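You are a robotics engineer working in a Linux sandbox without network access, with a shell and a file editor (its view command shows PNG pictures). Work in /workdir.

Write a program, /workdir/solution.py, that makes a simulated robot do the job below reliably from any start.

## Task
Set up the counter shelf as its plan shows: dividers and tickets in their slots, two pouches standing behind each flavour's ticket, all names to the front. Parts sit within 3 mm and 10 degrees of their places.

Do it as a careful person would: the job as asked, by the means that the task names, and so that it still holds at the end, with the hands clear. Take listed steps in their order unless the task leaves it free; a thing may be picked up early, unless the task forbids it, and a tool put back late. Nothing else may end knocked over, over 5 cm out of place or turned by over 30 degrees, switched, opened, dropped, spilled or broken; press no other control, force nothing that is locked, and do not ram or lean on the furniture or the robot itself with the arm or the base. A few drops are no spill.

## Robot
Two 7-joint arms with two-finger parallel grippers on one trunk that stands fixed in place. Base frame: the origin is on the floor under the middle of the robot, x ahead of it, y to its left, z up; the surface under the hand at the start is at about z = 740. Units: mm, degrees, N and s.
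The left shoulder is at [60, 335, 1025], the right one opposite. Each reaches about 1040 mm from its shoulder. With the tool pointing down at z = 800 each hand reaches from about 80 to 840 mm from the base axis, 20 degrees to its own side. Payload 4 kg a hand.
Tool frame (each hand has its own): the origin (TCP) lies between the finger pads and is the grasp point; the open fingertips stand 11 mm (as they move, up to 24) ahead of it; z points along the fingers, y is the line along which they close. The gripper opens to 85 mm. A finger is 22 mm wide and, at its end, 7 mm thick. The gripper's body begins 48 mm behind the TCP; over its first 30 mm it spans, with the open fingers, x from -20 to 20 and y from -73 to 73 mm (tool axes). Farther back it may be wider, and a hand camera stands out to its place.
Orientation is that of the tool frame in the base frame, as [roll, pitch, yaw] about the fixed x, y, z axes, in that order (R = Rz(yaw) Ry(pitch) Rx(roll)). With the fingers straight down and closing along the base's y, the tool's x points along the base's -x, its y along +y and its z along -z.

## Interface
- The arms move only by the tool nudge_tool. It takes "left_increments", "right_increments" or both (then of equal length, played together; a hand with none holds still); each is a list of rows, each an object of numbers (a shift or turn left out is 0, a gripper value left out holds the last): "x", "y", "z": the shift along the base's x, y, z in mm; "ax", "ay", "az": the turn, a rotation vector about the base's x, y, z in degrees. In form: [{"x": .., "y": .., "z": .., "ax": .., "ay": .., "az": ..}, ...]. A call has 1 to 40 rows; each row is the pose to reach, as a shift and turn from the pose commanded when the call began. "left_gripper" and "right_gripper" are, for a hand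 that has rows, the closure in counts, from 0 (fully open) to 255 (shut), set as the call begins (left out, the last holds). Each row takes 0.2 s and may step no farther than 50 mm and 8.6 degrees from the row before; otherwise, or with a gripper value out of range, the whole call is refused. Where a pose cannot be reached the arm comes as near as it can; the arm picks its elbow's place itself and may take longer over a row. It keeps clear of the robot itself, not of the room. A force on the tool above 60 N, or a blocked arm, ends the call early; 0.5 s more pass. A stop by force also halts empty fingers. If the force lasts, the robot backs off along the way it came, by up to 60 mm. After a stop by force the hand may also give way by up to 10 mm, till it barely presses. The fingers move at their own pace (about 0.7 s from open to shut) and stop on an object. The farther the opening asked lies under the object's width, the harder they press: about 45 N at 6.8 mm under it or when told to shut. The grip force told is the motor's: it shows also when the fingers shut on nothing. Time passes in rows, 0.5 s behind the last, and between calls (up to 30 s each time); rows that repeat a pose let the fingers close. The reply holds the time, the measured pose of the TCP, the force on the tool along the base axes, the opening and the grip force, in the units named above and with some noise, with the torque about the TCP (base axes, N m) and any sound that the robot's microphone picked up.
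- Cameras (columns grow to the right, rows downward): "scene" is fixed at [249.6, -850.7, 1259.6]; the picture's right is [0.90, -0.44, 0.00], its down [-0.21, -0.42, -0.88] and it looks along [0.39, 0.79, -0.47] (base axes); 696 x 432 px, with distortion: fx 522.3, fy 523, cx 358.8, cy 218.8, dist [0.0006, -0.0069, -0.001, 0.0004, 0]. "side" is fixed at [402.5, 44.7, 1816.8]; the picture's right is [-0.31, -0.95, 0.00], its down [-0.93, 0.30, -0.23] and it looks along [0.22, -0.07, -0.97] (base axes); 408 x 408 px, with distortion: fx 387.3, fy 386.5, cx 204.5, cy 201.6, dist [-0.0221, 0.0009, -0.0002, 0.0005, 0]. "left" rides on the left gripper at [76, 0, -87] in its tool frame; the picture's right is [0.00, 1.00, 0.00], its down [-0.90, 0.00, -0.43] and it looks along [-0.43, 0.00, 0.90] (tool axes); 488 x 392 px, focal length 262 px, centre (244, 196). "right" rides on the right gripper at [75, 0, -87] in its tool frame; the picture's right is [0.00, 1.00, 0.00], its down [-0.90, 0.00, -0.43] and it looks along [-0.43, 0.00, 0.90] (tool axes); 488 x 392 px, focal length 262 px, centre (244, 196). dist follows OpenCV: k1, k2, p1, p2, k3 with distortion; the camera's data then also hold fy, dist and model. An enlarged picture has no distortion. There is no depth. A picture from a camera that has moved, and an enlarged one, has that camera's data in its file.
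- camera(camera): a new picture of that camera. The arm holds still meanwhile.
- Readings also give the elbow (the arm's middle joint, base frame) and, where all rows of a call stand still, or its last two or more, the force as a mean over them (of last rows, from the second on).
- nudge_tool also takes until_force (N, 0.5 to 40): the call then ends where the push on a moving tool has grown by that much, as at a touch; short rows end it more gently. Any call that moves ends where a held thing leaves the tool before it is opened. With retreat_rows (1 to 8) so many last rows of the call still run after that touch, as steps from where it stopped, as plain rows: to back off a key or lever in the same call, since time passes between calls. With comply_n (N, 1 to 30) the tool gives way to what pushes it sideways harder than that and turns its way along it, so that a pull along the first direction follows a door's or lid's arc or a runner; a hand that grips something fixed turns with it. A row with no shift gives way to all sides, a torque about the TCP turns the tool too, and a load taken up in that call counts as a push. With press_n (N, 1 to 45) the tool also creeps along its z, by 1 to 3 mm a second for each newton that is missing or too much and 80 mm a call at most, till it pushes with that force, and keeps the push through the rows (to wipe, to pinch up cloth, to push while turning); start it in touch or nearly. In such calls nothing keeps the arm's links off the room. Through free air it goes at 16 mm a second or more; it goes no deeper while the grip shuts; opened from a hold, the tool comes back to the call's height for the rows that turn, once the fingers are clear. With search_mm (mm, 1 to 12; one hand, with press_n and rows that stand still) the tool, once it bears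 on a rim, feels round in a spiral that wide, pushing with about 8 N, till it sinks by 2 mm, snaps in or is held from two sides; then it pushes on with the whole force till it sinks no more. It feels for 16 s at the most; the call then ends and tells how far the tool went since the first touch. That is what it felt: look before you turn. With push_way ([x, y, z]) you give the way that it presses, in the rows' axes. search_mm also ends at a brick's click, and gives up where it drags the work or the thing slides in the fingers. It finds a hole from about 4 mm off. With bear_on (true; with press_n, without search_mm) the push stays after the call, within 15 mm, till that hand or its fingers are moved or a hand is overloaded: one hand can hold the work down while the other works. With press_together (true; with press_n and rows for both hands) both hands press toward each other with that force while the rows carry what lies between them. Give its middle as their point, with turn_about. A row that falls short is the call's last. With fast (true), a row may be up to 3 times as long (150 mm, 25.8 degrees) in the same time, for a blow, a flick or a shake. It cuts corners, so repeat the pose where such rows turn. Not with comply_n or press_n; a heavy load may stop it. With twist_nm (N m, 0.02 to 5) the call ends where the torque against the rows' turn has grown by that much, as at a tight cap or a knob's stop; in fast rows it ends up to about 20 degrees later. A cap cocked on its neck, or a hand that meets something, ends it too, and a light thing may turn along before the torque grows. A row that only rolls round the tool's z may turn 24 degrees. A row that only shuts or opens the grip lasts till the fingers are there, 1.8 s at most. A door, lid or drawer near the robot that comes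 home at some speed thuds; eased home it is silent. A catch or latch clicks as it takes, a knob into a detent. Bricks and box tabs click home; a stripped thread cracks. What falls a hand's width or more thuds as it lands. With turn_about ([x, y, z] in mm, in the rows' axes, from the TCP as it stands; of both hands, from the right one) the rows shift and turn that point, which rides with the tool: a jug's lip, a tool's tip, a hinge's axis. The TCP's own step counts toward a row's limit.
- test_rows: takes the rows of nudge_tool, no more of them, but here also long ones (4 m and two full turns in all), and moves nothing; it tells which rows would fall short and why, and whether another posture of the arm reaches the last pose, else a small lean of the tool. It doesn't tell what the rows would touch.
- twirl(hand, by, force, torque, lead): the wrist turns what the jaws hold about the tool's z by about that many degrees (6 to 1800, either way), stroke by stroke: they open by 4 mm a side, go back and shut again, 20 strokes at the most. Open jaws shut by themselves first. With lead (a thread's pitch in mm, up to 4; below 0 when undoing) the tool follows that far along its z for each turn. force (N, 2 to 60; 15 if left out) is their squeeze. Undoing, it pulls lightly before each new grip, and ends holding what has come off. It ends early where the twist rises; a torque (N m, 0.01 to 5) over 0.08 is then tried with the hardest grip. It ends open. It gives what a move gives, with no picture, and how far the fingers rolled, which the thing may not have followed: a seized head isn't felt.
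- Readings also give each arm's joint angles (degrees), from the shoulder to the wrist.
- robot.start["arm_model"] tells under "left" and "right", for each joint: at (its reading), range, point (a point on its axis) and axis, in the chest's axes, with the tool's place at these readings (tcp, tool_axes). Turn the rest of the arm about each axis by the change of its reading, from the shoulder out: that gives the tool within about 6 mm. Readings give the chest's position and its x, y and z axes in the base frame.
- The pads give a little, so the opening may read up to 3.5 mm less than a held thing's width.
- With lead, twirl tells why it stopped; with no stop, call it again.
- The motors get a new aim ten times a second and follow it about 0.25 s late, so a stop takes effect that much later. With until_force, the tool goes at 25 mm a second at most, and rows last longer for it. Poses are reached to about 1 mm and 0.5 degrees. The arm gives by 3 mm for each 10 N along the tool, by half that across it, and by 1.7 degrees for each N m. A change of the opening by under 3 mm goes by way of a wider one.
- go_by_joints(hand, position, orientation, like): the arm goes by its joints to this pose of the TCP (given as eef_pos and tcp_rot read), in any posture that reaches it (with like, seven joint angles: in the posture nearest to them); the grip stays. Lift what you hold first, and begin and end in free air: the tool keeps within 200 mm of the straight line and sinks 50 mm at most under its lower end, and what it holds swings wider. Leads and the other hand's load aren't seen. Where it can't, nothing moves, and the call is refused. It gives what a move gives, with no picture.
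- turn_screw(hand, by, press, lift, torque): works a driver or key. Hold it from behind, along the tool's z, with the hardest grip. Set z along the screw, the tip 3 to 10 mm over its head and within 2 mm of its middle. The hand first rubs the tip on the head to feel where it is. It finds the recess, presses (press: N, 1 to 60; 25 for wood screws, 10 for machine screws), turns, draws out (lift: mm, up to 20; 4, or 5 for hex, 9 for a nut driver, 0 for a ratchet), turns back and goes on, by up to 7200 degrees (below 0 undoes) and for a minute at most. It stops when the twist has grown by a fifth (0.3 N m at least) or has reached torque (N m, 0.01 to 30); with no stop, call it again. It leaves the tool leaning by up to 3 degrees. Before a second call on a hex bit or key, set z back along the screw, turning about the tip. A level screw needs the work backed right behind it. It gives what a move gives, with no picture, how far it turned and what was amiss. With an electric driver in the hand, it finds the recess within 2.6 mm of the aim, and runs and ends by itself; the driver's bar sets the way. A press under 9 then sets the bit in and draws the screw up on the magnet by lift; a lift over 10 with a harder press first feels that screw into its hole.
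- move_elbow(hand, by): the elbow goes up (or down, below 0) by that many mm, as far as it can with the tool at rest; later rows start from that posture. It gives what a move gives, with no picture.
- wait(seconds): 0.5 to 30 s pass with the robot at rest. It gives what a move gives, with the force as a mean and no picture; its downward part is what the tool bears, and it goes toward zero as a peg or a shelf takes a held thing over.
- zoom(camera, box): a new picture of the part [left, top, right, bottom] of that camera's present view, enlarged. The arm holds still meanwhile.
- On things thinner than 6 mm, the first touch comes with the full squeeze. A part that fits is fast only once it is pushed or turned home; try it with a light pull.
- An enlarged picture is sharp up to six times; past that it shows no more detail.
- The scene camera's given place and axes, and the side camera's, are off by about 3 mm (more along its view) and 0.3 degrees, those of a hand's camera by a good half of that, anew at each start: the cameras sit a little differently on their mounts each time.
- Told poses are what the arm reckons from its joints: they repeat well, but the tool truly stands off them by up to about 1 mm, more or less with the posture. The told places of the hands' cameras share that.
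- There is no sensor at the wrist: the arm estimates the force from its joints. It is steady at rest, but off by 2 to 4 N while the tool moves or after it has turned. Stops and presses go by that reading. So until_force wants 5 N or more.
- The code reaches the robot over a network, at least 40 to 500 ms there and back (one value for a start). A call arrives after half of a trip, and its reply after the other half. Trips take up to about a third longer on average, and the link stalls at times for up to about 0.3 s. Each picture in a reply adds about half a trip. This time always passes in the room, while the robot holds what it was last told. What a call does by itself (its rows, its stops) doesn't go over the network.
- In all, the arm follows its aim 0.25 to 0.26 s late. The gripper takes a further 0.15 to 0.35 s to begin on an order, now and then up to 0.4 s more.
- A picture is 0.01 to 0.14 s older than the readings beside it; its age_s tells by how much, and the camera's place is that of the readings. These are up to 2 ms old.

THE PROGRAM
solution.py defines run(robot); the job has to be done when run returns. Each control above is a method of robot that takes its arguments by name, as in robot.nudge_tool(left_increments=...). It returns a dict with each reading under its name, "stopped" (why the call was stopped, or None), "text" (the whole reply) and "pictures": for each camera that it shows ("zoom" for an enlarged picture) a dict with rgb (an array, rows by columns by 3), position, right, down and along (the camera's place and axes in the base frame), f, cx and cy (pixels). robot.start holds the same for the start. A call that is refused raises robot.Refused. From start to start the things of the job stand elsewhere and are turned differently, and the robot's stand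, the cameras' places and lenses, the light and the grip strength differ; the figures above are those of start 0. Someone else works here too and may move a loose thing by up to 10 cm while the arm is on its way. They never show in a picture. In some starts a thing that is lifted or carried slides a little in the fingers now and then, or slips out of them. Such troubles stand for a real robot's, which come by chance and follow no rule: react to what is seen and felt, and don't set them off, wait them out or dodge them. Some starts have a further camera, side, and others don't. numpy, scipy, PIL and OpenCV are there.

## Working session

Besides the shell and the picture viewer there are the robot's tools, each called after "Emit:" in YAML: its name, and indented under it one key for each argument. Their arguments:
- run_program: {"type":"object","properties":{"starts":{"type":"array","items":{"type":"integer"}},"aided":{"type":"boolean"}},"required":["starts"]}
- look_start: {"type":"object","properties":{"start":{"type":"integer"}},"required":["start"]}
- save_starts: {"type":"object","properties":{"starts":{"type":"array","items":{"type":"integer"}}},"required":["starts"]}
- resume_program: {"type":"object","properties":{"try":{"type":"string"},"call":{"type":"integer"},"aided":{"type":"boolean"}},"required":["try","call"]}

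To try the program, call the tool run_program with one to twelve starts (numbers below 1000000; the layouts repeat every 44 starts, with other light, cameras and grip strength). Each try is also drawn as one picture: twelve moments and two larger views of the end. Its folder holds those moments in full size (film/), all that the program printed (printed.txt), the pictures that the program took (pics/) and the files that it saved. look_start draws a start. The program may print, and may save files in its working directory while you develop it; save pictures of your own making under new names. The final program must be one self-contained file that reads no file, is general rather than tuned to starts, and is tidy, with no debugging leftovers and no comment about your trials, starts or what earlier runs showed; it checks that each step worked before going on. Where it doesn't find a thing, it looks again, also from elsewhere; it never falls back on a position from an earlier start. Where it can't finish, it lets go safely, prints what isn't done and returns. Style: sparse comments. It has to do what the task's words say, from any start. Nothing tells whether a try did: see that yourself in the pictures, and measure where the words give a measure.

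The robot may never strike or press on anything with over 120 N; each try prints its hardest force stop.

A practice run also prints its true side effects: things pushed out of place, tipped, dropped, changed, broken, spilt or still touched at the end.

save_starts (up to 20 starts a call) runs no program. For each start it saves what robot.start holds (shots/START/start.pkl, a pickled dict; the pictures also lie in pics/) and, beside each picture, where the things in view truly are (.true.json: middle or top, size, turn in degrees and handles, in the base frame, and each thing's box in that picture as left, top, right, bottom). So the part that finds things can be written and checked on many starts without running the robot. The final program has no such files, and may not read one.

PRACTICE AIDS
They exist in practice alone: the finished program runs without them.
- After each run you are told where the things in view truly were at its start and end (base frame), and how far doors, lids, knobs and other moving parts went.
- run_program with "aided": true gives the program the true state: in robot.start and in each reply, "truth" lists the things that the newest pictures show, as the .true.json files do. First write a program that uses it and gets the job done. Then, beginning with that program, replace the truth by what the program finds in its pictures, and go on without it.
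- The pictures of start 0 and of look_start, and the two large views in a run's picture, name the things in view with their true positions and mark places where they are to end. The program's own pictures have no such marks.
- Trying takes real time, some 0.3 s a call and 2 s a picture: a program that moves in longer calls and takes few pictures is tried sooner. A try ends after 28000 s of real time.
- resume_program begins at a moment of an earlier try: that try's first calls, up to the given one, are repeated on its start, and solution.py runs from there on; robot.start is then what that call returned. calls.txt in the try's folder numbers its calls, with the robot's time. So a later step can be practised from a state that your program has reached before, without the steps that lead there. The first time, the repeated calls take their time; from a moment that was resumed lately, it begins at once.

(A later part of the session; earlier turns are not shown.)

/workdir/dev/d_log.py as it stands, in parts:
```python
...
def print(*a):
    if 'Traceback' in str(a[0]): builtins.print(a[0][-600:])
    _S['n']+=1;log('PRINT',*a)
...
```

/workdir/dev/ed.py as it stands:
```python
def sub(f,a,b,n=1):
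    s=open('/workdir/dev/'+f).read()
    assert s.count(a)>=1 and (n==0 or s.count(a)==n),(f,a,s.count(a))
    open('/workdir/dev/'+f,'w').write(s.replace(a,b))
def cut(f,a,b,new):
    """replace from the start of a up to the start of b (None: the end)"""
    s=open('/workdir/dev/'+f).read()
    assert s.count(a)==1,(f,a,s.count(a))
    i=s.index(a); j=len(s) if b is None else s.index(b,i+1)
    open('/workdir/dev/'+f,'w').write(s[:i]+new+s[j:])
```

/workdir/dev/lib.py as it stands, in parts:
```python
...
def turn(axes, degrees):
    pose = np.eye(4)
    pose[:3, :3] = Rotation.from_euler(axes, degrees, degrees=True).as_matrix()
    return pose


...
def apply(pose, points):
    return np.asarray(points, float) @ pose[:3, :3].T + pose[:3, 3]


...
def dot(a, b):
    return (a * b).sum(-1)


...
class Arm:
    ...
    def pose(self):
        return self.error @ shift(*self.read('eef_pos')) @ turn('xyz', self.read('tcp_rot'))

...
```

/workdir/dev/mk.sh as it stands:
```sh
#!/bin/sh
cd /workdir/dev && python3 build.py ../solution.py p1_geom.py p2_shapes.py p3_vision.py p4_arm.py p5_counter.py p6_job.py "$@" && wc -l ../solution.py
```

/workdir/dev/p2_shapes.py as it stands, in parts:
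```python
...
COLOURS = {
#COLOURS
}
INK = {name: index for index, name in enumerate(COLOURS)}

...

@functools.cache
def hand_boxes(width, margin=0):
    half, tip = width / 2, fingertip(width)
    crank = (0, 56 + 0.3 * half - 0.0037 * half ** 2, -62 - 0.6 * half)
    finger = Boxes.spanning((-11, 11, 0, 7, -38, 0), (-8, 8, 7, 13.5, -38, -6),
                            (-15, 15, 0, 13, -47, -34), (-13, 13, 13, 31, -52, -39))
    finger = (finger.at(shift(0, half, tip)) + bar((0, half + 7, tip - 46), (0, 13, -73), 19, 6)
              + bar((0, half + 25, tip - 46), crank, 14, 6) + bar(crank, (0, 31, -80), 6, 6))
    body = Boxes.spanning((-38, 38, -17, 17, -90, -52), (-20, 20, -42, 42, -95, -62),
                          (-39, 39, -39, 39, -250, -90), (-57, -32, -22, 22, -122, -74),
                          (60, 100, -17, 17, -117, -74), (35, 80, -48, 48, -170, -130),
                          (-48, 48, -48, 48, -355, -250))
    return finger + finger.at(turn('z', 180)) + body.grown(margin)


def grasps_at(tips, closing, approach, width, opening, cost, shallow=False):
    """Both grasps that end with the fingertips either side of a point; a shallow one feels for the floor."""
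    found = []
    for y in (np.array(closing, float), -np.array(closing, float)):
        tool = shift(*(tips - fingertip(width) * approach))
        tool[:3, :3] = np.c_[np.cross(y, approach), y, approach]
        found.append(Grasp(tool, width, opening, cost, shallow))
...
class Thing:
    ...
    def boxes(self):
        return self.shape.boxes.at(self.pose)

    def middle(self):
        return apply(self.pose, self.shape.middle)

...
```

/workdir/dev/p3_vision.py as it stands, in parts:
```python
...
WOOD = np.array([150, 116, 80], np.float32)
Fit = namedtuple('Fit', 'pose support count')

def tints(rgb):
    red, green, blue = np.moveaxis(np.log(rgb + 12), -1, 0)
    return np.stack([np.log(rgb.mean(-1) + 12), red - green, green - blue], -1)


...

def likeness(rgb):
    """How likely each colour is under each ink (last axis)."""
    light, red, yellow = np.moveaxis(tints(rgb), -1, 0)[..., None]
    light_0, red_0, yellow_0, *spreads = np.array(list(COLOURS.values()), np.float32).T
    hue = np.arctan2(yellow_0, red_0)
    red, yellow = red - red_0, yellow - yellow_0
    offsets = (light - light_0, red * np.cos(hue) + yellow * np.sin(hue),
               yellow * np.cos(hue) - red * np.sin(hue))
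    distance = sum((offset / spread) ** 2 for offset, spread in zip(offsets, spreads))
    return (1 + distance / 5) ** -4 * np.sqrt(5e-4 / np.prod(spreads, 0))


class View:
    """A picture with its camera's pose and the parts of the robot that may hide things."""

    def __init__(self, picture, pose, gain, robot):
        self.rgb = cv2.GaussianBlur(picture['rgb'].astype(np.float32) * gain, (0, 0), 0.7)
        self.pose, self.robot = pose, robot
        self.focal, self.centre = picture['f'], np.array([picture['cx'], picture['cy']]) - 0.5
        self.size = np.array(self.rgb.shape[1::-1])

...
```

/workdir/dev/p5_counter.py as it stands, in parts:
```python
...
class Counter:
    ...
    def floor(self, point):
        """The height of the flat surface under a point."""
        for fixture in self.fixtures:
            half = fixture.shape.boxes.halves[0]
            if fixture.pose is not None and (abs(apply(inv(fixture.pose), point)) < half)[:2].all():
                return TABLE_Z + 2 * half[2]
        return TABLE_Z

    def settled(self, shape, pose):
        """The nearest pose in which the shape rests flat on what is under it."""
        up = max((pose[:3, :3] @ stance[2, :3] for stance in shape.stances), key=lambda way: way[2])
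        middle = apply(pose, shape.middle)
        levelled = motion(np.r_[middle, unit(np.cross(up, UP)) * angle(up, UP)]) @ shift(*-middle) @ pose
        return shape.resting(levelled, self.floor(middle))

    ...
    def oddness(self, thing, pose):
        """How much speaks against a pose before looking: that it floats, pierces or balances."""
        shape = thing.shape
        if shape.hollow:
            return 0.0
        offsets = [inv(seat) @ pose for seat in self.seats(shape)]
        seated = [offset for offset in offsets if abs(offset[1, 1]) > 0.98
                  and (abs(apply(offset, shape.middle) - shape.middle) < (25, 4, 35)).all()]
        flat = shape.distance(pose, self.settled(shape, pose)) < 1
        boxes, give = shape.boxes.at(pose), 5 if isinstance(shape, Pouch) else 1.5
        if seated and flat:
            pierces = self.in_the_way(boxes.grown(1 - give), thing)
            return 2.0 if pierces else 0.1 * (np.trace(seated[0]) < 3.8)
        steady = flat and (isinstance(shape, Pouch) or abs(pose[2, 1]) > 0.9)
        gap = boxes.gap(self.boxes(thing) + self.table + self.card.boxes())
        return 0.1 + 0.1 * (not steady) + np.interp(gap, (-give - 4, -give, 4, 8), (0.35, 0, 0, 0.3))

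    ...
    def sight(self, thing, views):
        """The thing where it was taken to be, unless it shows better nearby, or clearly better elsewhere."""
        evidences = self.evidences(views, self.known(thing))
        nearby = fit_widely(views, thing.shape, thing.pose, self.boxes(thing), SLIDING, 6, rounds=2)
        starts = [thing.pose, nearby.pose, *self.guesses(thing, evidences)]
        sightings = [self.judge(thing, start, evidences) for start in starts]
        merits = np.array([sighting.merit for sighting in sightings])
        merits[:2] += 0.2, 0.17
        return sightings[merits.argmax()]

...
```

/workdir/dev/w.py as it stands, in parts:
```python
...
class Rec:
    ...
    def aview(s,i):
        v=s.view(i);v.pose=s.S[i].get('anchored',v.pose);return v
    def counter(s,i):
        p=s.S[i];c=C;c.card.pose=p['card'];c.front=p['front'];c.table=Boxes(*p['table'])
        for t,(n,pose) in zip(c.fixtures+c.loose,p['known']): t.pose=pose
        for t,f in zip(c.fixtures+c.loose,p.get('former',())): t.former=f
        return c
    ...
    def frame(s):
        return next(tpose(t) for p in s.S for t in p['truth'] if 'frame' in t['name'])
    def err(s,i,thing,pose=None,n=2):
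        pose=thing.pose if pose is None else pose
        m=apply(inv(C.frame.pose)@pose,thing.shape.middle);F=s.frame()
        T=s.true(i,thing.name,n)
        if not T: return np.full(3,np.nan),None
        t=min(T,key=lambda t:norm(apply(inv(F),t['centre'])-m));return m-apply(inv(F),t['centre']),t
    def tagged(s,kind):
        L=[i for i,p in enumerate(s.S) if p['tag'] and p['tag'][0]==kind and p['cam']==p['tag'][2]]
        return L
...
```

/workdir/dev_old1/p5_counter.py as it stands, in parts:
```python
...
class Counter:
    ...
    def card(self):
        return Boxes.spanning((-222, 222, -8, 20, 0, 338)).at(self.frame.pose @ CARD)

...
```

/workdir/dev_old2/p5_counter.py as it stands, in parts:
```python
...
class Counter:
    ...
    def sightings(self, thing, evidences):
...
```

```bash
cd /workdir/dev && python3 - <<'E'
from ed import *
cut('p3_vision.py',"def likeness(rgb)","class View",'''@functools.cache
def colour_chart():
    """The likelihood of each ink over a grid of tints, in light and, for the loose things, in shade."""
    grid = np.moveaxis(np.indices(TINT_COUNTS, np.float32), 0, -1) * TINT_STEPS + LEAST_TINTS
    chart = np.zeros(TINT_COUNTS + (len(COLOURS),), np.float32)
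    for name, values in COLOURS.items():
        mean, spreads = np.float32(values).reshape(2, 3)
        scaling = np.float32(turn('x', np.degrees(np.arctan2(mean[2], mean[1])))[:3, :3] / spreads)
        for share, *offset in LIGHTINGS[:1] if name in GROUNDS else LIGHTINGS:
            scaled = (grid - mean - np.float32(offset)) @ scaling
            chart[..., INK[name]] += share * (1 + dot(scaled, scaled) / 5) ** -4 * np.sqrt(5e-4 / spreads.prod())
    return chart.reshape(-1, len(COLOURS))


def likeness(rgb):
    """How likely each colour is under each ink (last axis)."""
    cells = np.moveaxis((tints(rgb) - LEAST_TINTS) / TINT_STEPS + 0.5, -1, 0).astype(int)
    return colour_chart()[np.ravel_multi_index(cells, TINT_COUNTS, mode='clip')]


''')
sub('p3_vision.py',"Fit = namedtuple","""LEAST_TINTS, TINT_STEPS = np.float32([2.8, -0.6, -0.8]), np.float32([0.12, 0.014, 0.014])
TINT_COUNTS = (24, 115, 150)
Fit = namedtuple""")
sub('p2_shapes.py',"INK = {name","""GROUNDS = ('wood', 'slate', 'steel', 'walnut')
# The share of each lighting and its change of tint; shade takes on the colour of the ground.
LIGHTINGS = ((1, 0, 0, 0), (0.12, -0.45, -0.06, -0.05), (0.3, -0.5, 0, 0),
             (0.25, -0.25, 0.055, 0.05), (0.25, -0.4, 0.11, 0.1))
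INK = {name""")
sub('p5_counter.py',"""        gap = boxes.gap(self.boxes(thing) + self.table + self.card.boxes())
        return 0.1 + 0.1 * (not steady) + np.interp(gap, (-give - 4, -give, 4, 8), (0.35, 0, 0, 0.3))""",
"""        middle = apply(pose, shape.middle)
        gap = min(boxes.gap(self.boxes(thing) + self.table + self.card.boxes()), middle[2] - self.floor(middle))
        return 0.1 + 0.1 * (not steady) + np.interp(gap, (-give - 10, -give, 4, 8), (0.9, 0, 0, 0.3))""")
sub('p5_counter.py',"""        merits = np.array([sighting.merit for sighting in sightings])
        merits[:2] += 0.2, 0.17
        return sightings[merits.argmax()]""","""        sightings[2:] = [other for other in sightings[2:] if other.credible and other.area > sightings[0].area / 2]
        merits = np.array([sighting.merit for sighting in sightings])
        merits[:2] += 0.2, 0.17
        return sightings[merits.argmax()]""")
E
cat > t34.py <<'E'
# look_at replay
from w import *
import pickle
rows=[];t0=time.time()
for n in sys.argv[1:]:
    R=Rec(n)
    for i in R.tagged('at'):
        c=R.counter(i);t=c.loose[R.S[i]['tag'][1]];s=c.sight(t,[R.aview(i),R.aview(i+1)]);e,tr=R.err(i,t,s.pose)
        rows.append((n[-2:],i,t.name,e,s.edges,s.colour,s.area,s.oddness,abs(apply(inv(c.frame.pose),s.pose[:3,3]))[:2].max()<170 and s.oddness<.05))
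print('%.1fs each'%((time.time()-t0)/len(rows)))
for kind in ('divider','ticket','pouch'):
    G=[r for r in rows if kind in r[2]]
    print(kind,len(G),'edges',np.percentile([r[4] for r in G],(0,10,50)),'colour',np.percentile([r[5] for r in G],(0,10,50)),'err',np.percentile([norm(r[3]) for r in G],(50,90,100)))
E=np.array([r[3] for r in rows if 'pouch' in r[2] and r[8]]);print('in frame',len(E),E.mean(0),E.std(0),abs(E).max(0))
for r in rows:
    if not norm(r[3])<4: print(r[:3],r[3].round(1),np.round(r[4:8],2))
E
python3 t34.py 012_start{0,2} > ../tmp/o1 & python3 t34.py 012_start{3,8} > ../tmp/o2; wait; cat ../tmp/o1 ../tmp/o2
```

```text
1.0s each
divider 12 edges [0.62 0.75 0.85] colour [-0.14 -0.06  0.13] err [1.19 4.15 4.49]
ticket 18 edges [0.48 0.6  0.86] colour [-0.09 -0.02  0.69] err [1.28 3.2  5.24]
pouch 65 edges [0.4  0.47 0.64] colour [-0.42 -0.05  0.4 ] err [ 2.21  5.61 10.31]
in frame 18 [-0.02  0.34  0.14] [0.54 0.63 0.31] [0.91 1.47 0.75]
('t0', 390, 'aloo sev pouch') [ 0.3 -3.4 -9.7] [0.48 0.14 0.28 0.37]
('t0', 498, 'gathiya pouch') [-4.  -1.6  0.2] [0.62 0.52 0.58 0.1 ]
('t0', 502, 'gathiya pouch') [-5.1 -0.9  0.2] [0.64 0.71 0.48 0.1 ]
('t0', 514, 'pudina mix pouch') [-2.3 -3.8 -1.4] [0.67 0.44 0.57 0.1 ]
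('t0', 526, 'pudina mix pouch') [-5.8 -0.3  0.3] [0.65 0.63 0.44 0.1 ]
('t2', 34, 'divider') [ 3.5 -2.4  0. ] [0.62 0.23 0.34 0.  ]
('t2', 46, 'divider') [ 2.9  3.4 -0. ] [0.85 0.86 0.33 0.  ]
('t2', 82, 'ratlami sev ticket') [ 5.2 -0.7 -0. ] [ 0.61 -0.09  0.13  0.  ]
('t2', 218, 'gathiya pouch') [4.2 1.  0.2] [0.64 0.59 0.36 0.1 ]
('t2', 230, 'pudina mix pouch') [ 5.8 -0.2  0.2] [0.53 0.43 0.39 0.1 ]
('t2', 238, 'pudina mix pouch') [ 5.  -0.4  0.3] [0.58 0.16 0.45 0.1 ]
('t2', 254, 'aloo sev pouch') [ 6.1 -0.1  0.9] [0.64 0.49 0.57 0.1 ]
('t2', 266, 'aloo sev pouch') [ 5.7 -0.7  0.2] [0.54 0.56 0.46 0.1 ]
('t2', 278, 'ratlami sev pouch') [4.6 1.7 1.7] [0.52 0.65 0.56 0.1 ]
('t2', 286, 'ratlami sev pouch') [ 5.3  0.6 -0.8] [ 0.48 -0.05  0.46  0.1 ]
('t2', 332, 'gathiya pouch') [6.1 0.3 2.1] [0.57 0.71 0.58 0.1 ]
('t2', 344, 'gathiya pouch') [ 6.3 -1.1  0.3] [0.6  0.49 0.37 0.1 ]
('t2', 456, 'pudina mix pouch') [-2.6 -3.1 -1.4] [0.68 0.36 0.55 0.1 ]
('t2', 540, 'ratlami sev pouch') [-4.7 -0.7  1.7] [0.83 0.82 0.46 0.1 ]
1.1s each
divider 13 edges [0.06 0.84 0.9 ] colour [-0.91 -0.11  0.42] err [  0.87   4.95 285.88]
ticket 23 edges [0.53 0.62 0.91] colour [-0.13 -0.01  0.77] err [1.1  2.99 4.77]
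pouch 60 edges [0.4  0.54 0.69] colour [-0.24 -0.    0.38] err [1.17 2.7  7.43]
in frame 17 [-0.09 -1.01  0.02] [1.23 2.24 0.42] [4.31 7.3  0.75]
('t3', 76, 'divider') [-0.5 -5.9  0. ] [0.88 0.89 0.35 0.  ]
('t3', 142, 'ratlami sev ticket') [-0.4 -1.6 -4.5] [0.61 0.47 0.49 0.19]
('t3', 164, 'ratlami sev ticket') [-0.3 -0.3 -4.5] [0.53 0.28 0.47 0.11]
('t3', 402, 'aloo sev pouch') [ 1.4 -7.3  0.3] [0.6  0.26 0.33 0.  ]
('t8', 82, 'divider') [284.  -18.9 -26.5] [ 0.06 -0.91  0.53  0.23]
('t8', 312, 'aloo sev pouch') [-4.3 -3.5  0.2] [0.4  0.17 0.29 0.  ]
('t8', 360, 'gathiya pouch') [ 0.8 -5.1  0.3] [ 0.51 -0.24  0.34  0.  ]
```

```bash
cd /workdir/dev && ls && wc -l p*.py d_*.py && cat mk.sh && cat p1_geom.py p2_shapes.py
```

```text
base0.py
build.py
colours.txt
d_log.py
d_only.py
d_room.py
d_survey.py
d_true.py
e1.py
e2.py
ed.py
fake.py
fing.py
fing2.py
fing3.py
lg.sh
lib.py
mk.sh
odd.py
p1_geom.py
p2_shapes.py
p3_vision.py
p4_arm.py
p5_counter.py
p6_job.py
t1.py
t10.py
t11.py
t12.py
t13.py
t14.py
t15.py
t16.py
t17.py
t18.py
t19.py
t2.py
t20.py
t21.py
t22.py
t23.py
t24.py
t25.py
t26.py
t27.py
t28.py
t29.py
t3.py
t30.py
t31.py
t32.py
t33.py
t34.py
t4.py
t5.py
t6.py
t7.py
t8.py
t9.py
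tri.py
u.py
v.py
w.py
  147 p1_geom.py
  368 p2_shapes.py
  273 p3_vision.py
  227 p4_arm.py
  298 p5_counter.py
  438 p6_job.py
  128 d_log.py
    1 d_only.py
   12 d_room.py
   20 d_survey.py
   24 d_true.py
 1936 total
#!/bin/sh
cd /workdir/dev && python3 build.py ../solution.py p1_geom.py p2_shapes.py p3_vision.py p4_arm.py p5_counter.py p6_job.py "$@" && wc -l ../solution.py
"""Sets up the counter shelf as its plan shows: dividers, then tickets, then pouches.

Poses are 4x4 matrices, in mm. A thing's own axes are x to the right as seen from its front,
y to its back and z up, from the middle of its foot.
"""
import functools
import itertools
from collections import namedtuple

import cv2
import numpy as np
from numpy.linalg import inv, norm
from scipy.optimize import linear_sum_assignment
from scipy.spatial.distance import cdist
from scipy.spatial.transform import Rotation


# ---------------------------------------------------------------- geometry

def shift(x=0.0, y=0.0, z=0.0):
    pose = np.eye(4)
    pose[:3, 3] = x, y, z
    return pose


def turn(axes, degrees):
    pose = np.eye(4)
    pose[:3, :3] = Rotation.from_euler(axes, degrees, degrees=True).as_matrix()
    return pose


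def motion(steps):
    """Poses from shifts and rotation vectors (..., 6)."""
    steps = np.asarray(steps, float)
    poses = np.tile(np.eye(4), steps.shape[:-1] + (1, 1))
    poses[..., :3, :3] = Rotation.from_rotvec(steps[..., 3:], degrees=True).as_matrix()
    poses[..., :3, 3] = steps[..., :3]
    return poses


def placed(pose, point):
    pose = pose.copy()
    pose[..., :3, 3] = point
    return pose


def apply(pose, points):
    return np.asarray(points, float) @ pose[:3, :3].T + pose[:3, 3]


def unit(vectors):
    return vectors / np.maximum(norm(vectors, axis=-1, keepdims=True), 1e-9)


def dot(a, b):
    return (a * b).sum(-1)


def angle(a, b):
    return np.degrees(np.arccos(np.clip(dot(unit(a), unit(b)), -1, 1)))


def step_between(a, b):
    """Shift and rotation vector that take pose a to pose b."""
    spin = Rotation.from_matrix(b[:3, :3] @ a[:3, :3].T).as_rotvec(degrees=True)
    return np.r_[b[:3, 3] - a[:3, 3], spin]


def near(a, b, mm, degrees):
    step = step_between(a, b)
    return norm(step[:3]) <= mm and norm(step[3:]) <= degrees


UP = np.array([0.0, 0.0, 1.0])
CUBE = np.array(list(itertools.product((-1.0, 1.0), repeat=3)))


class Boxes:
    """Oriented boxes, for clearances and lines of sight."""

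    def __init__(self, poses=(), halves=()):
        self.poses = np.reshape(poses, (-1, 4, 4))
        self.halves = np.reshape(halves, (-1, 3))

    @classmethod
    def spanning(cls, *spans):
        """From rows x0, x1, y0, y1, z0, z1."""
        spans = np.reshape(spans, (-1, 3, 2))
        return cls([shift(*span.mean(1)) for span in spans], np.ptp(spans, axis=2) / 2)

    def __add__(self, other):
        return Boxes(np.r_[self.poses, other.poses], np.r_[self.halves, other.halves])

    def at(self, pose):
        return Boxes(pose @ self.poses, self.halves)

    def grown(self, mm):
        return Boxes(self.poses, self.halves + mm)

    def corners(self):
        local = CUBE * self.halves[:, None]
        return local @ self.poses[:, :3, :3].transpose(0, 2, 1) + self.poses[:, None, :3, 3]

    def extents(self):
        return dot(np.abs(self.poses[:, :3, :3]), self.halves[:, None])

    def gap(self, other, most=30.0):
        """Least clearance to the other boxes, by separating axes; below 0 they overlap."""
        offsets = other.poses[None, :, :3, 3] - self.poses[:, None, :3, 3]
        apart = (np.abs(offsets) - self.extents()[:, None] - other.extents()).max(2)
        i, j = np.nonzero(apart < most)
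        if not len(i):
            return most
        a = self.poses[i, :3, :3].transpose(0, 2, 1)
        b = other.poses[j, :3, :3].transpose(0, 2, 1)
        crossed = np.cross(a[:, :, None], b[:, None]).reshape(-1, 9, 3) + 1e-6
        axes = np.concatenate([a, b, unit(crossed)], 1)
        gaps = np.abs(dot(axes, offsets[i, j][:, None]))
        for sides, halves in ((a, self.halves[i]), (b, other.halves[j])):
            gaps -= dot(np.abs(axes @ sides.transpose(0, 2, 1)), halves[:, None])
        return min(most, gaps.max(1).min())

    def hit(self, origin, rays):
        """The multiple of each ray at which it first enters a box."""
        first = np.full(len(rays), np.inf)
        ways = unit(rays)
        for pose, half in zip(self.poses, self.halves):
            offset = pose[:3, 3] - origin
            beside = offset @ offset - half @ half
            close = np.nonzero(ways @ offset > (np.sqrt(beside) if beside > 0 else -np.inf))[0]
            if len(close):
                scale = 1 / (rays[close] @ pose[:3, :3] + 1e-12)
                middle, spread = offset @ pose[:3, :3] * scale, half * np.abs(scale)
                enter, leave = (middle - spread).max(1), (middle + spread).min(1)
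                met = (enter < leave) & (enter > 0)
                first[close[met]] = np.minimum(first[close[met]], enter[met])
        return first


def bar(start, end, half_x, half_y):
    """A box round the line between two points."""
    start, end = np.asarray(start, float), np.asarray(end, float)
    z = unit(end - start)
    y = unit(np.cross(z, [1, 0, 0]))
    pose = shift(*(start + end) / 2)
    pose[:3, :3] = np.c_[np.cross(y, z), y, z]
    return Boxes([pose], [half_x, half_y, norm(end - start) / 2 + half_y])


# ---------------------------------------------------------------- models of the things

Design = namedtuple('Design', 'ticket band front back disc fullness lean twist')
FLAVOURS = {
    'aloo sev': Design('blue', 'blue', 'beige', 'beige', 'yellow', 1.05, 2.0, -0.9),
    'ratlami sev': Design('orange', 'orange', 'sky', 'sky', 'gold', 1.13, -1.6, 0.8),
    'gathiya': Design('pink', 'pink', 'sage', 'sage', 'gold', 1.1, 1.2, -2.7),
    'pudina mix': Design('soot', 'black', 'brown', 'beige', 'green', 0.88, -0.9, -0.9),
}

# Mean and spread of log brightness, redness and yellowness, in pictures balanced on the table.
COLOURS = {
#COLOURS
}
GROUNDS = ('wood', 'slate', 'steel', 'walnut')
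# The share of each lighting and its change of tint; shade takes on the colour of the ground.
LIGHTINGS = ((1, 0, 0, 0), (0.12, -0.45, -0.06, -0.05), (0.3, -0.5, 0, 0),
             (0.25, -0.25, 0.055, 0.05), (0.25, -0.4, 0.11, 0.1))
INK = {name: index for index, name in enumerate(COLOURS)}

ROW_X = (-135, -45, 45, 135)
DIVIDER_X = (-90, 0, 90)
DIVIDER_Y, TICKET_Y = 9.0, -56.0
BACK_CELL_Y, FRONT_CELL_Y = 28.7, -19.8
TABLE_Z, SHELF_Z = 740.0, 14.0
POUCH_HEIGHT = 104.5
FRAME_WALLS = ((-183, 183, 61, 64, SHELF_Z, 74.5),
               (-183, -180, -46, 61, SHELF_Z, 48), (180, 183, -46, 61, SHELF_Z, 48))

Grasp = namedtuple('Grasp', 'tool width opening cost shallow')
Outline = namedtuple('Outline', 'points tangents normals beyond inks')
Skin = namedtuple('Skin', 'points normals areas inks')


def fingertip(width):
    """How far the fingertips stand ahead of the TCP at an opening."""
    return np.sqrt(57 ** 2 - (width / 2 - 6) ** 2) - 32.7


@functools.cache
def hand_boxes(width, margin=0):
    half, tip = width / 2, fingertip(width)
    crank = (0, 56 + 0.3 * half - 0.0037 * half ** 2, -62 - 0.6 * half)
    finger = Boxes.spanning((-11, 11, 0, 7, -38, 0), (-8, 8, 7, 13.5, -38, -6),
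                            (-15, 15, 0, 13, -47, -34), (-13, 13, 13, 31, -52, -39))
    finger = (finger.at(shift(0, half, tip)) + bar((0, half + 7, tip - 46), (0, 13, -73), 19, 6)
              + bar((0, half + 25, tip - 46), crank, 14, 6) + bar(crank, (0, 31, -80), 6, 6))
    body = Boxes.spanning((-38, 38, -17, 17, -90, -52), (-20, 20, -42, 42, -95, -62),
                          (-39, 39, -39, 39, -250, -90), (-57, -32, -22, 22, -122, -74),
                          (60, 100, -17, 17, -117, -74), (35, 80, -48, 48, -170, -130),
                          (-48, 48, -48, 48, -355, -250))
    return finger + finger.at(turn('z', 180)) + body.grown(margin)


def grasps_at(tips, closing, approach, width, opening, cost, shallow=False):
    """Both grasps that end with the fingertips either side of a point; a shallow one feels for the floor."""
    found = []
    for y in (np.array(closing, float), -np.array(closing, float)):
        tool = shift(*(tips - fingertip(width) * approach))
        tool[:3, :3] = np.c_[np.cross(y, approach), y, approach]
        found.append(Grasp(tool, width, opening, cost, shallow))
    return found


def slanted(axis, degrees):
    return -turn(axis, degrees)[:3, 2]


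def loft(rings):
    """The faces of a solid, from its counter-clockwise sections, lowest first."""
    rings = np.asarray(rings, float)
    faces = [rings[0][::-1], rings[-1]]
    for low, high in zip(rings, rings[1:]):
        faces += [np.array([low[k - 1], low[k], high[k], high[k - 1]]) for k in range(len(low))]
    return faces


def block(x0, x1, y0, y1, z0, z1):
    return loft([[(x0, y0, z), (x1, y0, z), (x1, y1, z), (x0, y1, z)] for z in (z0, z1)])


def area_vector(face):
    return np.cross(face, np.roll(face, -1, 0)).sum(0) / 2


def spaced(length, spacing):
    count = max(1, round(length / spacing))
    return (np.arange(count) + 0.5) / count


class Shape:
    """What is known of a kind of thing: its boxes, outline, coloured skin and grasps."""
    spacing, hollow, slots = 3.0, False, ()
    twins = stances = (np.eye(4),)

    def __init__(self, spans, solids=None, prints=()):
        self.boxes = Boxes.spanning(*spans)
        corners = self.boxes.corners().reshape(-1, 3)
        self.middle = (corners.min(0) + corners.max(0)) / 2
        solids = solids or [block(*span) for span in spans]
        self.vertices = np.unique(np.vstack([face for solid in solids for face in solid]), axis=0)
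        self.outline = self.sample_edges(solids, prints)
        self.skin = self.sample_faces([face for solid in solids for face in solid])

    def ink(self, point, normal):
        raise NotImplementedError

    def oriented(self, pose, views, cover):
        return pose

    def lowest(self, poses):
        return (poses[..., 2, :3] @ self.vertices.T).min(-1) + poses[..., 2, 3]

    def resting(self, pose, floor=TABLE_Z):
        return shift(z=floor - self.lowest(pose)) @ pose

    def distance(self, a, b):
        """How far any corner lies apart in two poses."""
        return min(norm(apply(a, self.vertices) - apply(b @ twin, self.vertices), axis=1).max()
                   for twin in self.twins)

    def sample_edges(self, solids, prints):
        edges = [(a, b, normal, -normal) for a, b, normal in prints]
        for solid in solids:
            sides = {(tuple(a), tuple(b)): unit(area_vector(face))
                     for face in solid for a, b in zip(np.roll(face, 1, 0), face)}
            edges += [(np.array(a), np.array(b), sides[a, b], sides[b, a]) for a, b in sides]
        rows = []
        for a, b, normal, beyond in edges:
            tangent = unit(b - a)
            inward = np.cross(normal, tangent)
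            for point in a + np.outer(spaced(norm(b - a), self.spacing), b - a):
                rows.append((point, tangent, normal, beyond, INK[self.ink(point + inward, normal)]))
        return Outline(*map(np.array, zip(*rows)))

    def sample_faces(self, faces):
        rows = []
        for face in faces:
            for k in range(len(face) // 2 - 1):
                a, b, c, d = quad = face[[k, k + 1, -k - 2, -k - 1]]
                area = area_vector(quad)
                cells = list(itertools.product(spaced(norm(b - a), 2 * self.spacing),
                                               spaced(norm(c - b), 2 * self.spacing)))
                for u, v in cells if norm(area) > len(cells) * self.spacing ** 2 / 2 else ():
                    point = (a + u * (b - a)) * (1 - v) + (d + u * (c - d)) * v
                    rows.append((point, unit(area), norm(area) / len(cells),
                                 INK[self.ink(point, unit(area))]))
        return Skin(*map(np.array, zip(*rows)))


class Fixture(Shape):
    spacing, hollow = 5.0, True

    def __init__(self, colour, spans, solids=None):
        self.colour = colour
        super().__init__(spans, solids)

    def ink(self, point, normal):
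        return self.colour


def frame_shape():
    spans = [(-183, 183, -64, 64, 0, SHELF_Z), *FRAME_WALLS]
    for x in ROW_X:
        spans.append((x - 34, x + 34, TICKET_Y - 5.3, TICKET_Y + 5.3, SHELF_Z, 25.5))
        spans += [(x - 34, x + 34, y - 2, y + 2, SHELF_Z, 21.5) for y in (-44, 4.4, 53)]
    for x in DIVIDER_X:
        spans += [(x - 5.3, x + 5.3, *ends, SHELF_Z, 27.5) for ends in ((-46.5, -26.5), (42, 61))]
    return Fixture('slate', spans)


def tray_shape():
    spans = [(-110, 110, -125, 125, 0, 4)]
    spans += [(x - 2.5, x + 2.5, -120, 120, 4, 10) for x in (-107, 107)]
    spans += [(-105, 105, y - 2.5, y + 2.5, 4, 10) for y in (-122, 122)]
    rings = [[(-x, -y, z), (x, -y, z), (x, y, z), (-x, y, z)]
             for x, y, z in ((106, 121, 0), (110, 125, 10))]
    return Fixture('steel', spans, [loft(rings)])


def rack_shape():
    spans = [(-160, 160, -55, 55, 0, 8)]
    spans += [(x - 5, x + 5, -30, 30, 8, 16) for x in (-36, 0, 36)]
    spans += [(x - 22, x + 22, y - 5, y + 5, 8, 16) for x in (-115, 115) for y in (-24, 24)]
    return Fixture('walnut', spans)


class Plate(Shape):
    """A divider or a ticket; slots are its places in the rack."""
    spacing, seating_depth, seating_force = 2.0, 3, 10
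    ON_EDGE = [turn('y', roll) for roll in (0, 90, 180, 270)]
    FLIPS = [shift(z=18) @ turn('yz', flips) @ shift(z=-18)
             for flips in itertools.product((0, 180), repeat=2)]
    footings = [turn('x', 90), turn('x', -90)]
    stances = footings + ON_EDGE

    def __init__(self, length, prints=()):
        super().__init__([(-length / 2, length / 2, -1.5, 1.5, 0, 36)], prints=prints)
        self.grasps = []
        for x in (0, length / 2 - 14, 14 - length / 2):
            for lean in range(-170, 181, 10):
                approach = slanted('y', lean)
                tips = (x, 0, 18) - approach * (1 + 8 * abs(approach[0] * approach[2]))
                if x * approach[0] <= 1 and (x or abs(approach[0]) < 0.8):
                    self.grasps += grasps_at(tips, (0, 1, 0), approach, 3, 20,
                                             1.5 * bool(x) + min((lean / 25) ** 2, 2.5))
            for lean, side in itertools.product((0, 20, 35, 50, 60, 70), (1, -1)):
                if x or not lean:
                    self.add_span((x, 0, 18), (0, 0, 1), 36, side, lean * np.sign(x) * side)

    def add_span(self, point, closing, width, side, lean):
        """A grasp by two edges, for a plate that lies on the given side."""
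        approach = motion(np.r_[0, 0, 0, lean * np.array(closing)])[:3, 1] * side
        tips = np.add(point, (0, side * (0.9 - 11 * np.sin(np.radians(abs(lean)))), 0))
        for slack, cost in ((14, 2), (6, 4)):
            self.grasps += grasps_at(tips, closing, approach, width, width + slack, cost, shallow=True)


class Divider(Plate):
    twins = Plate.FLIPS
    slots = [shift(x, 0, 8) @ turn('z', 90) for x in (-36, 0, 36)]

    def __init__(self):
        super().__init__(102)

    def ink(self, point, normal):
        return 'white'


class Ticket(Plate):
    slots = [shift(x, y, 8) for x in (-115, 115) for y in (-24, 24)]
    PLAIN, LABEL, NAME = (np.array(list(itertools.product(xs, [-1.5], zs))) for xs, zs in (
        ((-25, -23, -21, 21, 23, 25), (15, 17, 19)), (range(-10, 11, 2), (15, 17, 19)),
        (range(-16, 17, 2), (27, 28, 29, 30))))

    def __init__(self, colour):
        self.colour = colour
        label = np.array([(-15, -1.5, 11), (15, -1.5, 11), (15, -1.5, 22.5), (-15, -1.5, 22.5)])
        super().__init__(60, [(a, b, np.array([0, -1.0, 0])) for a, b in zip(np.roll(label, 1, 0), label)])
        self.skin.areas[(self.skin.normals[:, 1] < -0.5) & (abs(self.skin.points[:, 2] - 28) < 4)] = 0
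        for lean, side in itertools.product(range(-70, 71, 14), (1, -1)):
            self.add_span((0, 0, 18 - lean / 7), (1, 0, 0), 60, side, lean * side)

    def ink(self, point, normal):
        on_label = normal[1] < -0.5 and abs(point[0]) < 15 and 11 < point[2] < 22.5
        return 'yellow' if on_label else self.colour

    def print_shown(self, pose, view, cover):
        """Above 0 where the view shows the price label and the name as this pose has them."""
        patches = [apply(pose, patch) for patch in (self.PLAIN, self.LABEL, self.NAME)]
        plain, label, name = (patch[view.sees(patch, cover)] for patch in patches)
        frontal = -unit(view.eye - pose[:3, 3]) @ pose[:3, 1]
        score = 0.0
        for patch, mixture in ((label, (0, 1, -1)), (name, (0, 1, 0))):
            if min(len(plain), len(patch)) > 7 and frontal > 0.2:
                ground, ink = (np.log(view.sample(view.project(points)[0]) + 12).mean(0) @ mixture
                               for points in (plain, patch))
                score += frontal * np.clip(ink - ground - 0.17, -0.2, 0.2)
        return score

    def oriented(self, pose, views, cover):
        """Of the four poses with this outline, the one that its print bears out."""
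        scores = [sum(self.print_shown(pose @ flip, view, cover) for view in views) for flip in self.FLIPS]
        return pose @ self.FLIPS[np.argmax(scores)] if max(scores) > scores[0] + 0.06 else pose


class Pouch(Shape):
    seating_depth, seating_force = 1.5, 7
    footings = stances = (np.eye(4), turn('x', 98), turn('x', -98))
    LEVELS = (0, 15, 32, 50, 66, 80, 92, POUCH_HEIGHT)
    HALF_WIDTHS = (28.3, 27.7, 28, 29.2, 30.8, 32.4, 33.7, 34)
    HALF_DEPTHS = (13.8, 14, 13.5, 11.5, 8.5, 4.5, 0.6, 0.3)

    def __init__(self, design):
        self.design = design
        rings = []
        for z, half in zip(self.LEVELS, self.HALF_WIDTHS):
            xs = np.array([-half, -19.5, 0, 19.5, half])
            rings.append([self.surface(x * -side, z, side) for side in (-1, 1) for x in xs])
        across = np.array([-27, -19.5, 0, 19.5, 27])
        around = np.linspace(0, 2 * np.pi, 25)
        lines = [(1, [(-x, 80.5) for x in across]), (-1, [(x, 70) for x in across]),
                 (-1, [(x, 58) for x in across]),
                 (-1, np.c_[23 * np.cos(around), 34 + 21 * np.sin(around)])]
        prints = []
        for side, line in lines:
            points = [self.surface(x, z, side) for x, z in line]
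            prints += [(a, b, unit(np.array([(a[0] + b[0]) / 100, side, 0.1])))
                       for a, b in zip(points, points[1:])]
        super().__init__([(-30, 30, -14, 14, 0, 45), (-31.5, 31.5, -11.5, 11.5, 45, 66),
                          (-33, 33, -7.5, 7.5, 66, 84), (-34, 34, -2.5, 2.5, 84, POUCH_HEIGHT)],
                         [loft(rings)], prints)
        self.grasps = []
        for lean in range(-50, 51, 10):
            approach = slanted('y', lean)
            self.grasps += grasps_at((0, 0, 96) + 5 * approach, (0, 1, 0), approach, 6, 30, 6)
        for lean in range(-80, 81, 5):
            approach = slanted('x', lean)
            height, depth, width = (np.interp(abs(lean), (30, 70), ends)
                                    for ends in ((85, 52), (9, 3), (68, 64.4)))
            self.grasps += grasps_at((0, 0, height) + depth * approach, (1, 0, 0), approach,
                                     width, width + 11, (lean / 60) ** 2)
        for lean, (height, width) in itertools.product(range(-140, 141, 20), ((22, 58), (45, 61), (72, 66))):
            approach = slanted('x', lean)
            if (POUCH_HEIGHT * (abs(lean) < 90) - height) * -approach[2] < 45:
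                self.grasps += grasps_at((0, 0, height) + 4 * approach, (1, 0, 0), approach,
                                         width, width + 7, 4)

    def surface(self, x, z, side):
        half = np.interp(z, self.LEVELS, self.HALF_WIDTHS)
        shoulder = np.interp(z, (0, 40), (0.93, 0.7))
        depth = np.interp(z, self.LEVELS, self.HALF_DEPTHS) * np.interp(z, (0, 45), (1, self.design.fullness))
        bulge = max(0.3, depth * np.interp(abs(x), (0, 19.5, half), (1, shoulder, 0)))
        warp = (self.design.lean + self.design.twist * x / 34) * (z / POUCH_HEIGHT) ** 3
        return np.array([x, side * bulge + warp, z])

    def ink(self, point, normal):
        x, _, z = point
        if normal[1] > 0:
            return self.design.band if z > 80.5 else self.design.back
        if np.hypot(x / 23, (z - 34) / 21) < 1:
            return self.design.disc
        if 58 < z < 70:
            return self.design.back
        return self.design.band if z > 49 else self.design.front


class Pads(Shape):
    """The grey sides of the open finger pads, in the tool's frame."""
    spacing = 1.3
    INNER, OUTER, HEEL, TIP = 44.15, 49.45, -26.3, 8.7

    def __init__(self):
        prints = []
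        for y0, y1 in ((self.INNER, self.OUTER), (-self.OUTER, -self.INNER)):
            strip = np.array([(11, y0, self.HEEL), (11, y1, self.HEEL),
                              (11, y1, self.TIP), (11, y0, self.TIP)])
            prints += [(a, b, np.array([1.0, 0, 0])) for a, b in zip(np.roll(strip, 1, 0), strip)]
        self.outline = self.sample_edges((), prints)

    def ink(self, point, normal):
        return 'pad'


class Thing:
    def __init__(self, name, shape, pose=None):
        self.name, self.shape, self.pose = name, shape, pose
        self.former, self.hemmed_in = [], False

    def forget(self):
        if self.pose is not None:
            self.former, self.pose = [self.pose], None

    def boxes(self):
        return self.shape.boxes.at(self.pose)

    def middle(self):
        return apply(self.pose, self.shape.middle)

    def fills(self, place):
        middle = shift(*self.shape.middle)
        return (self.shape is place.shape and self.pose is not None and
                any(near(self.pose @ twin @ middle, place.pose @ middle, 2.5, 8) for twin in self.shape.twins))

    def surroundings(self, mm):
        return self.boxes().grown(mm).corners().reshape(-1, 3)
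```

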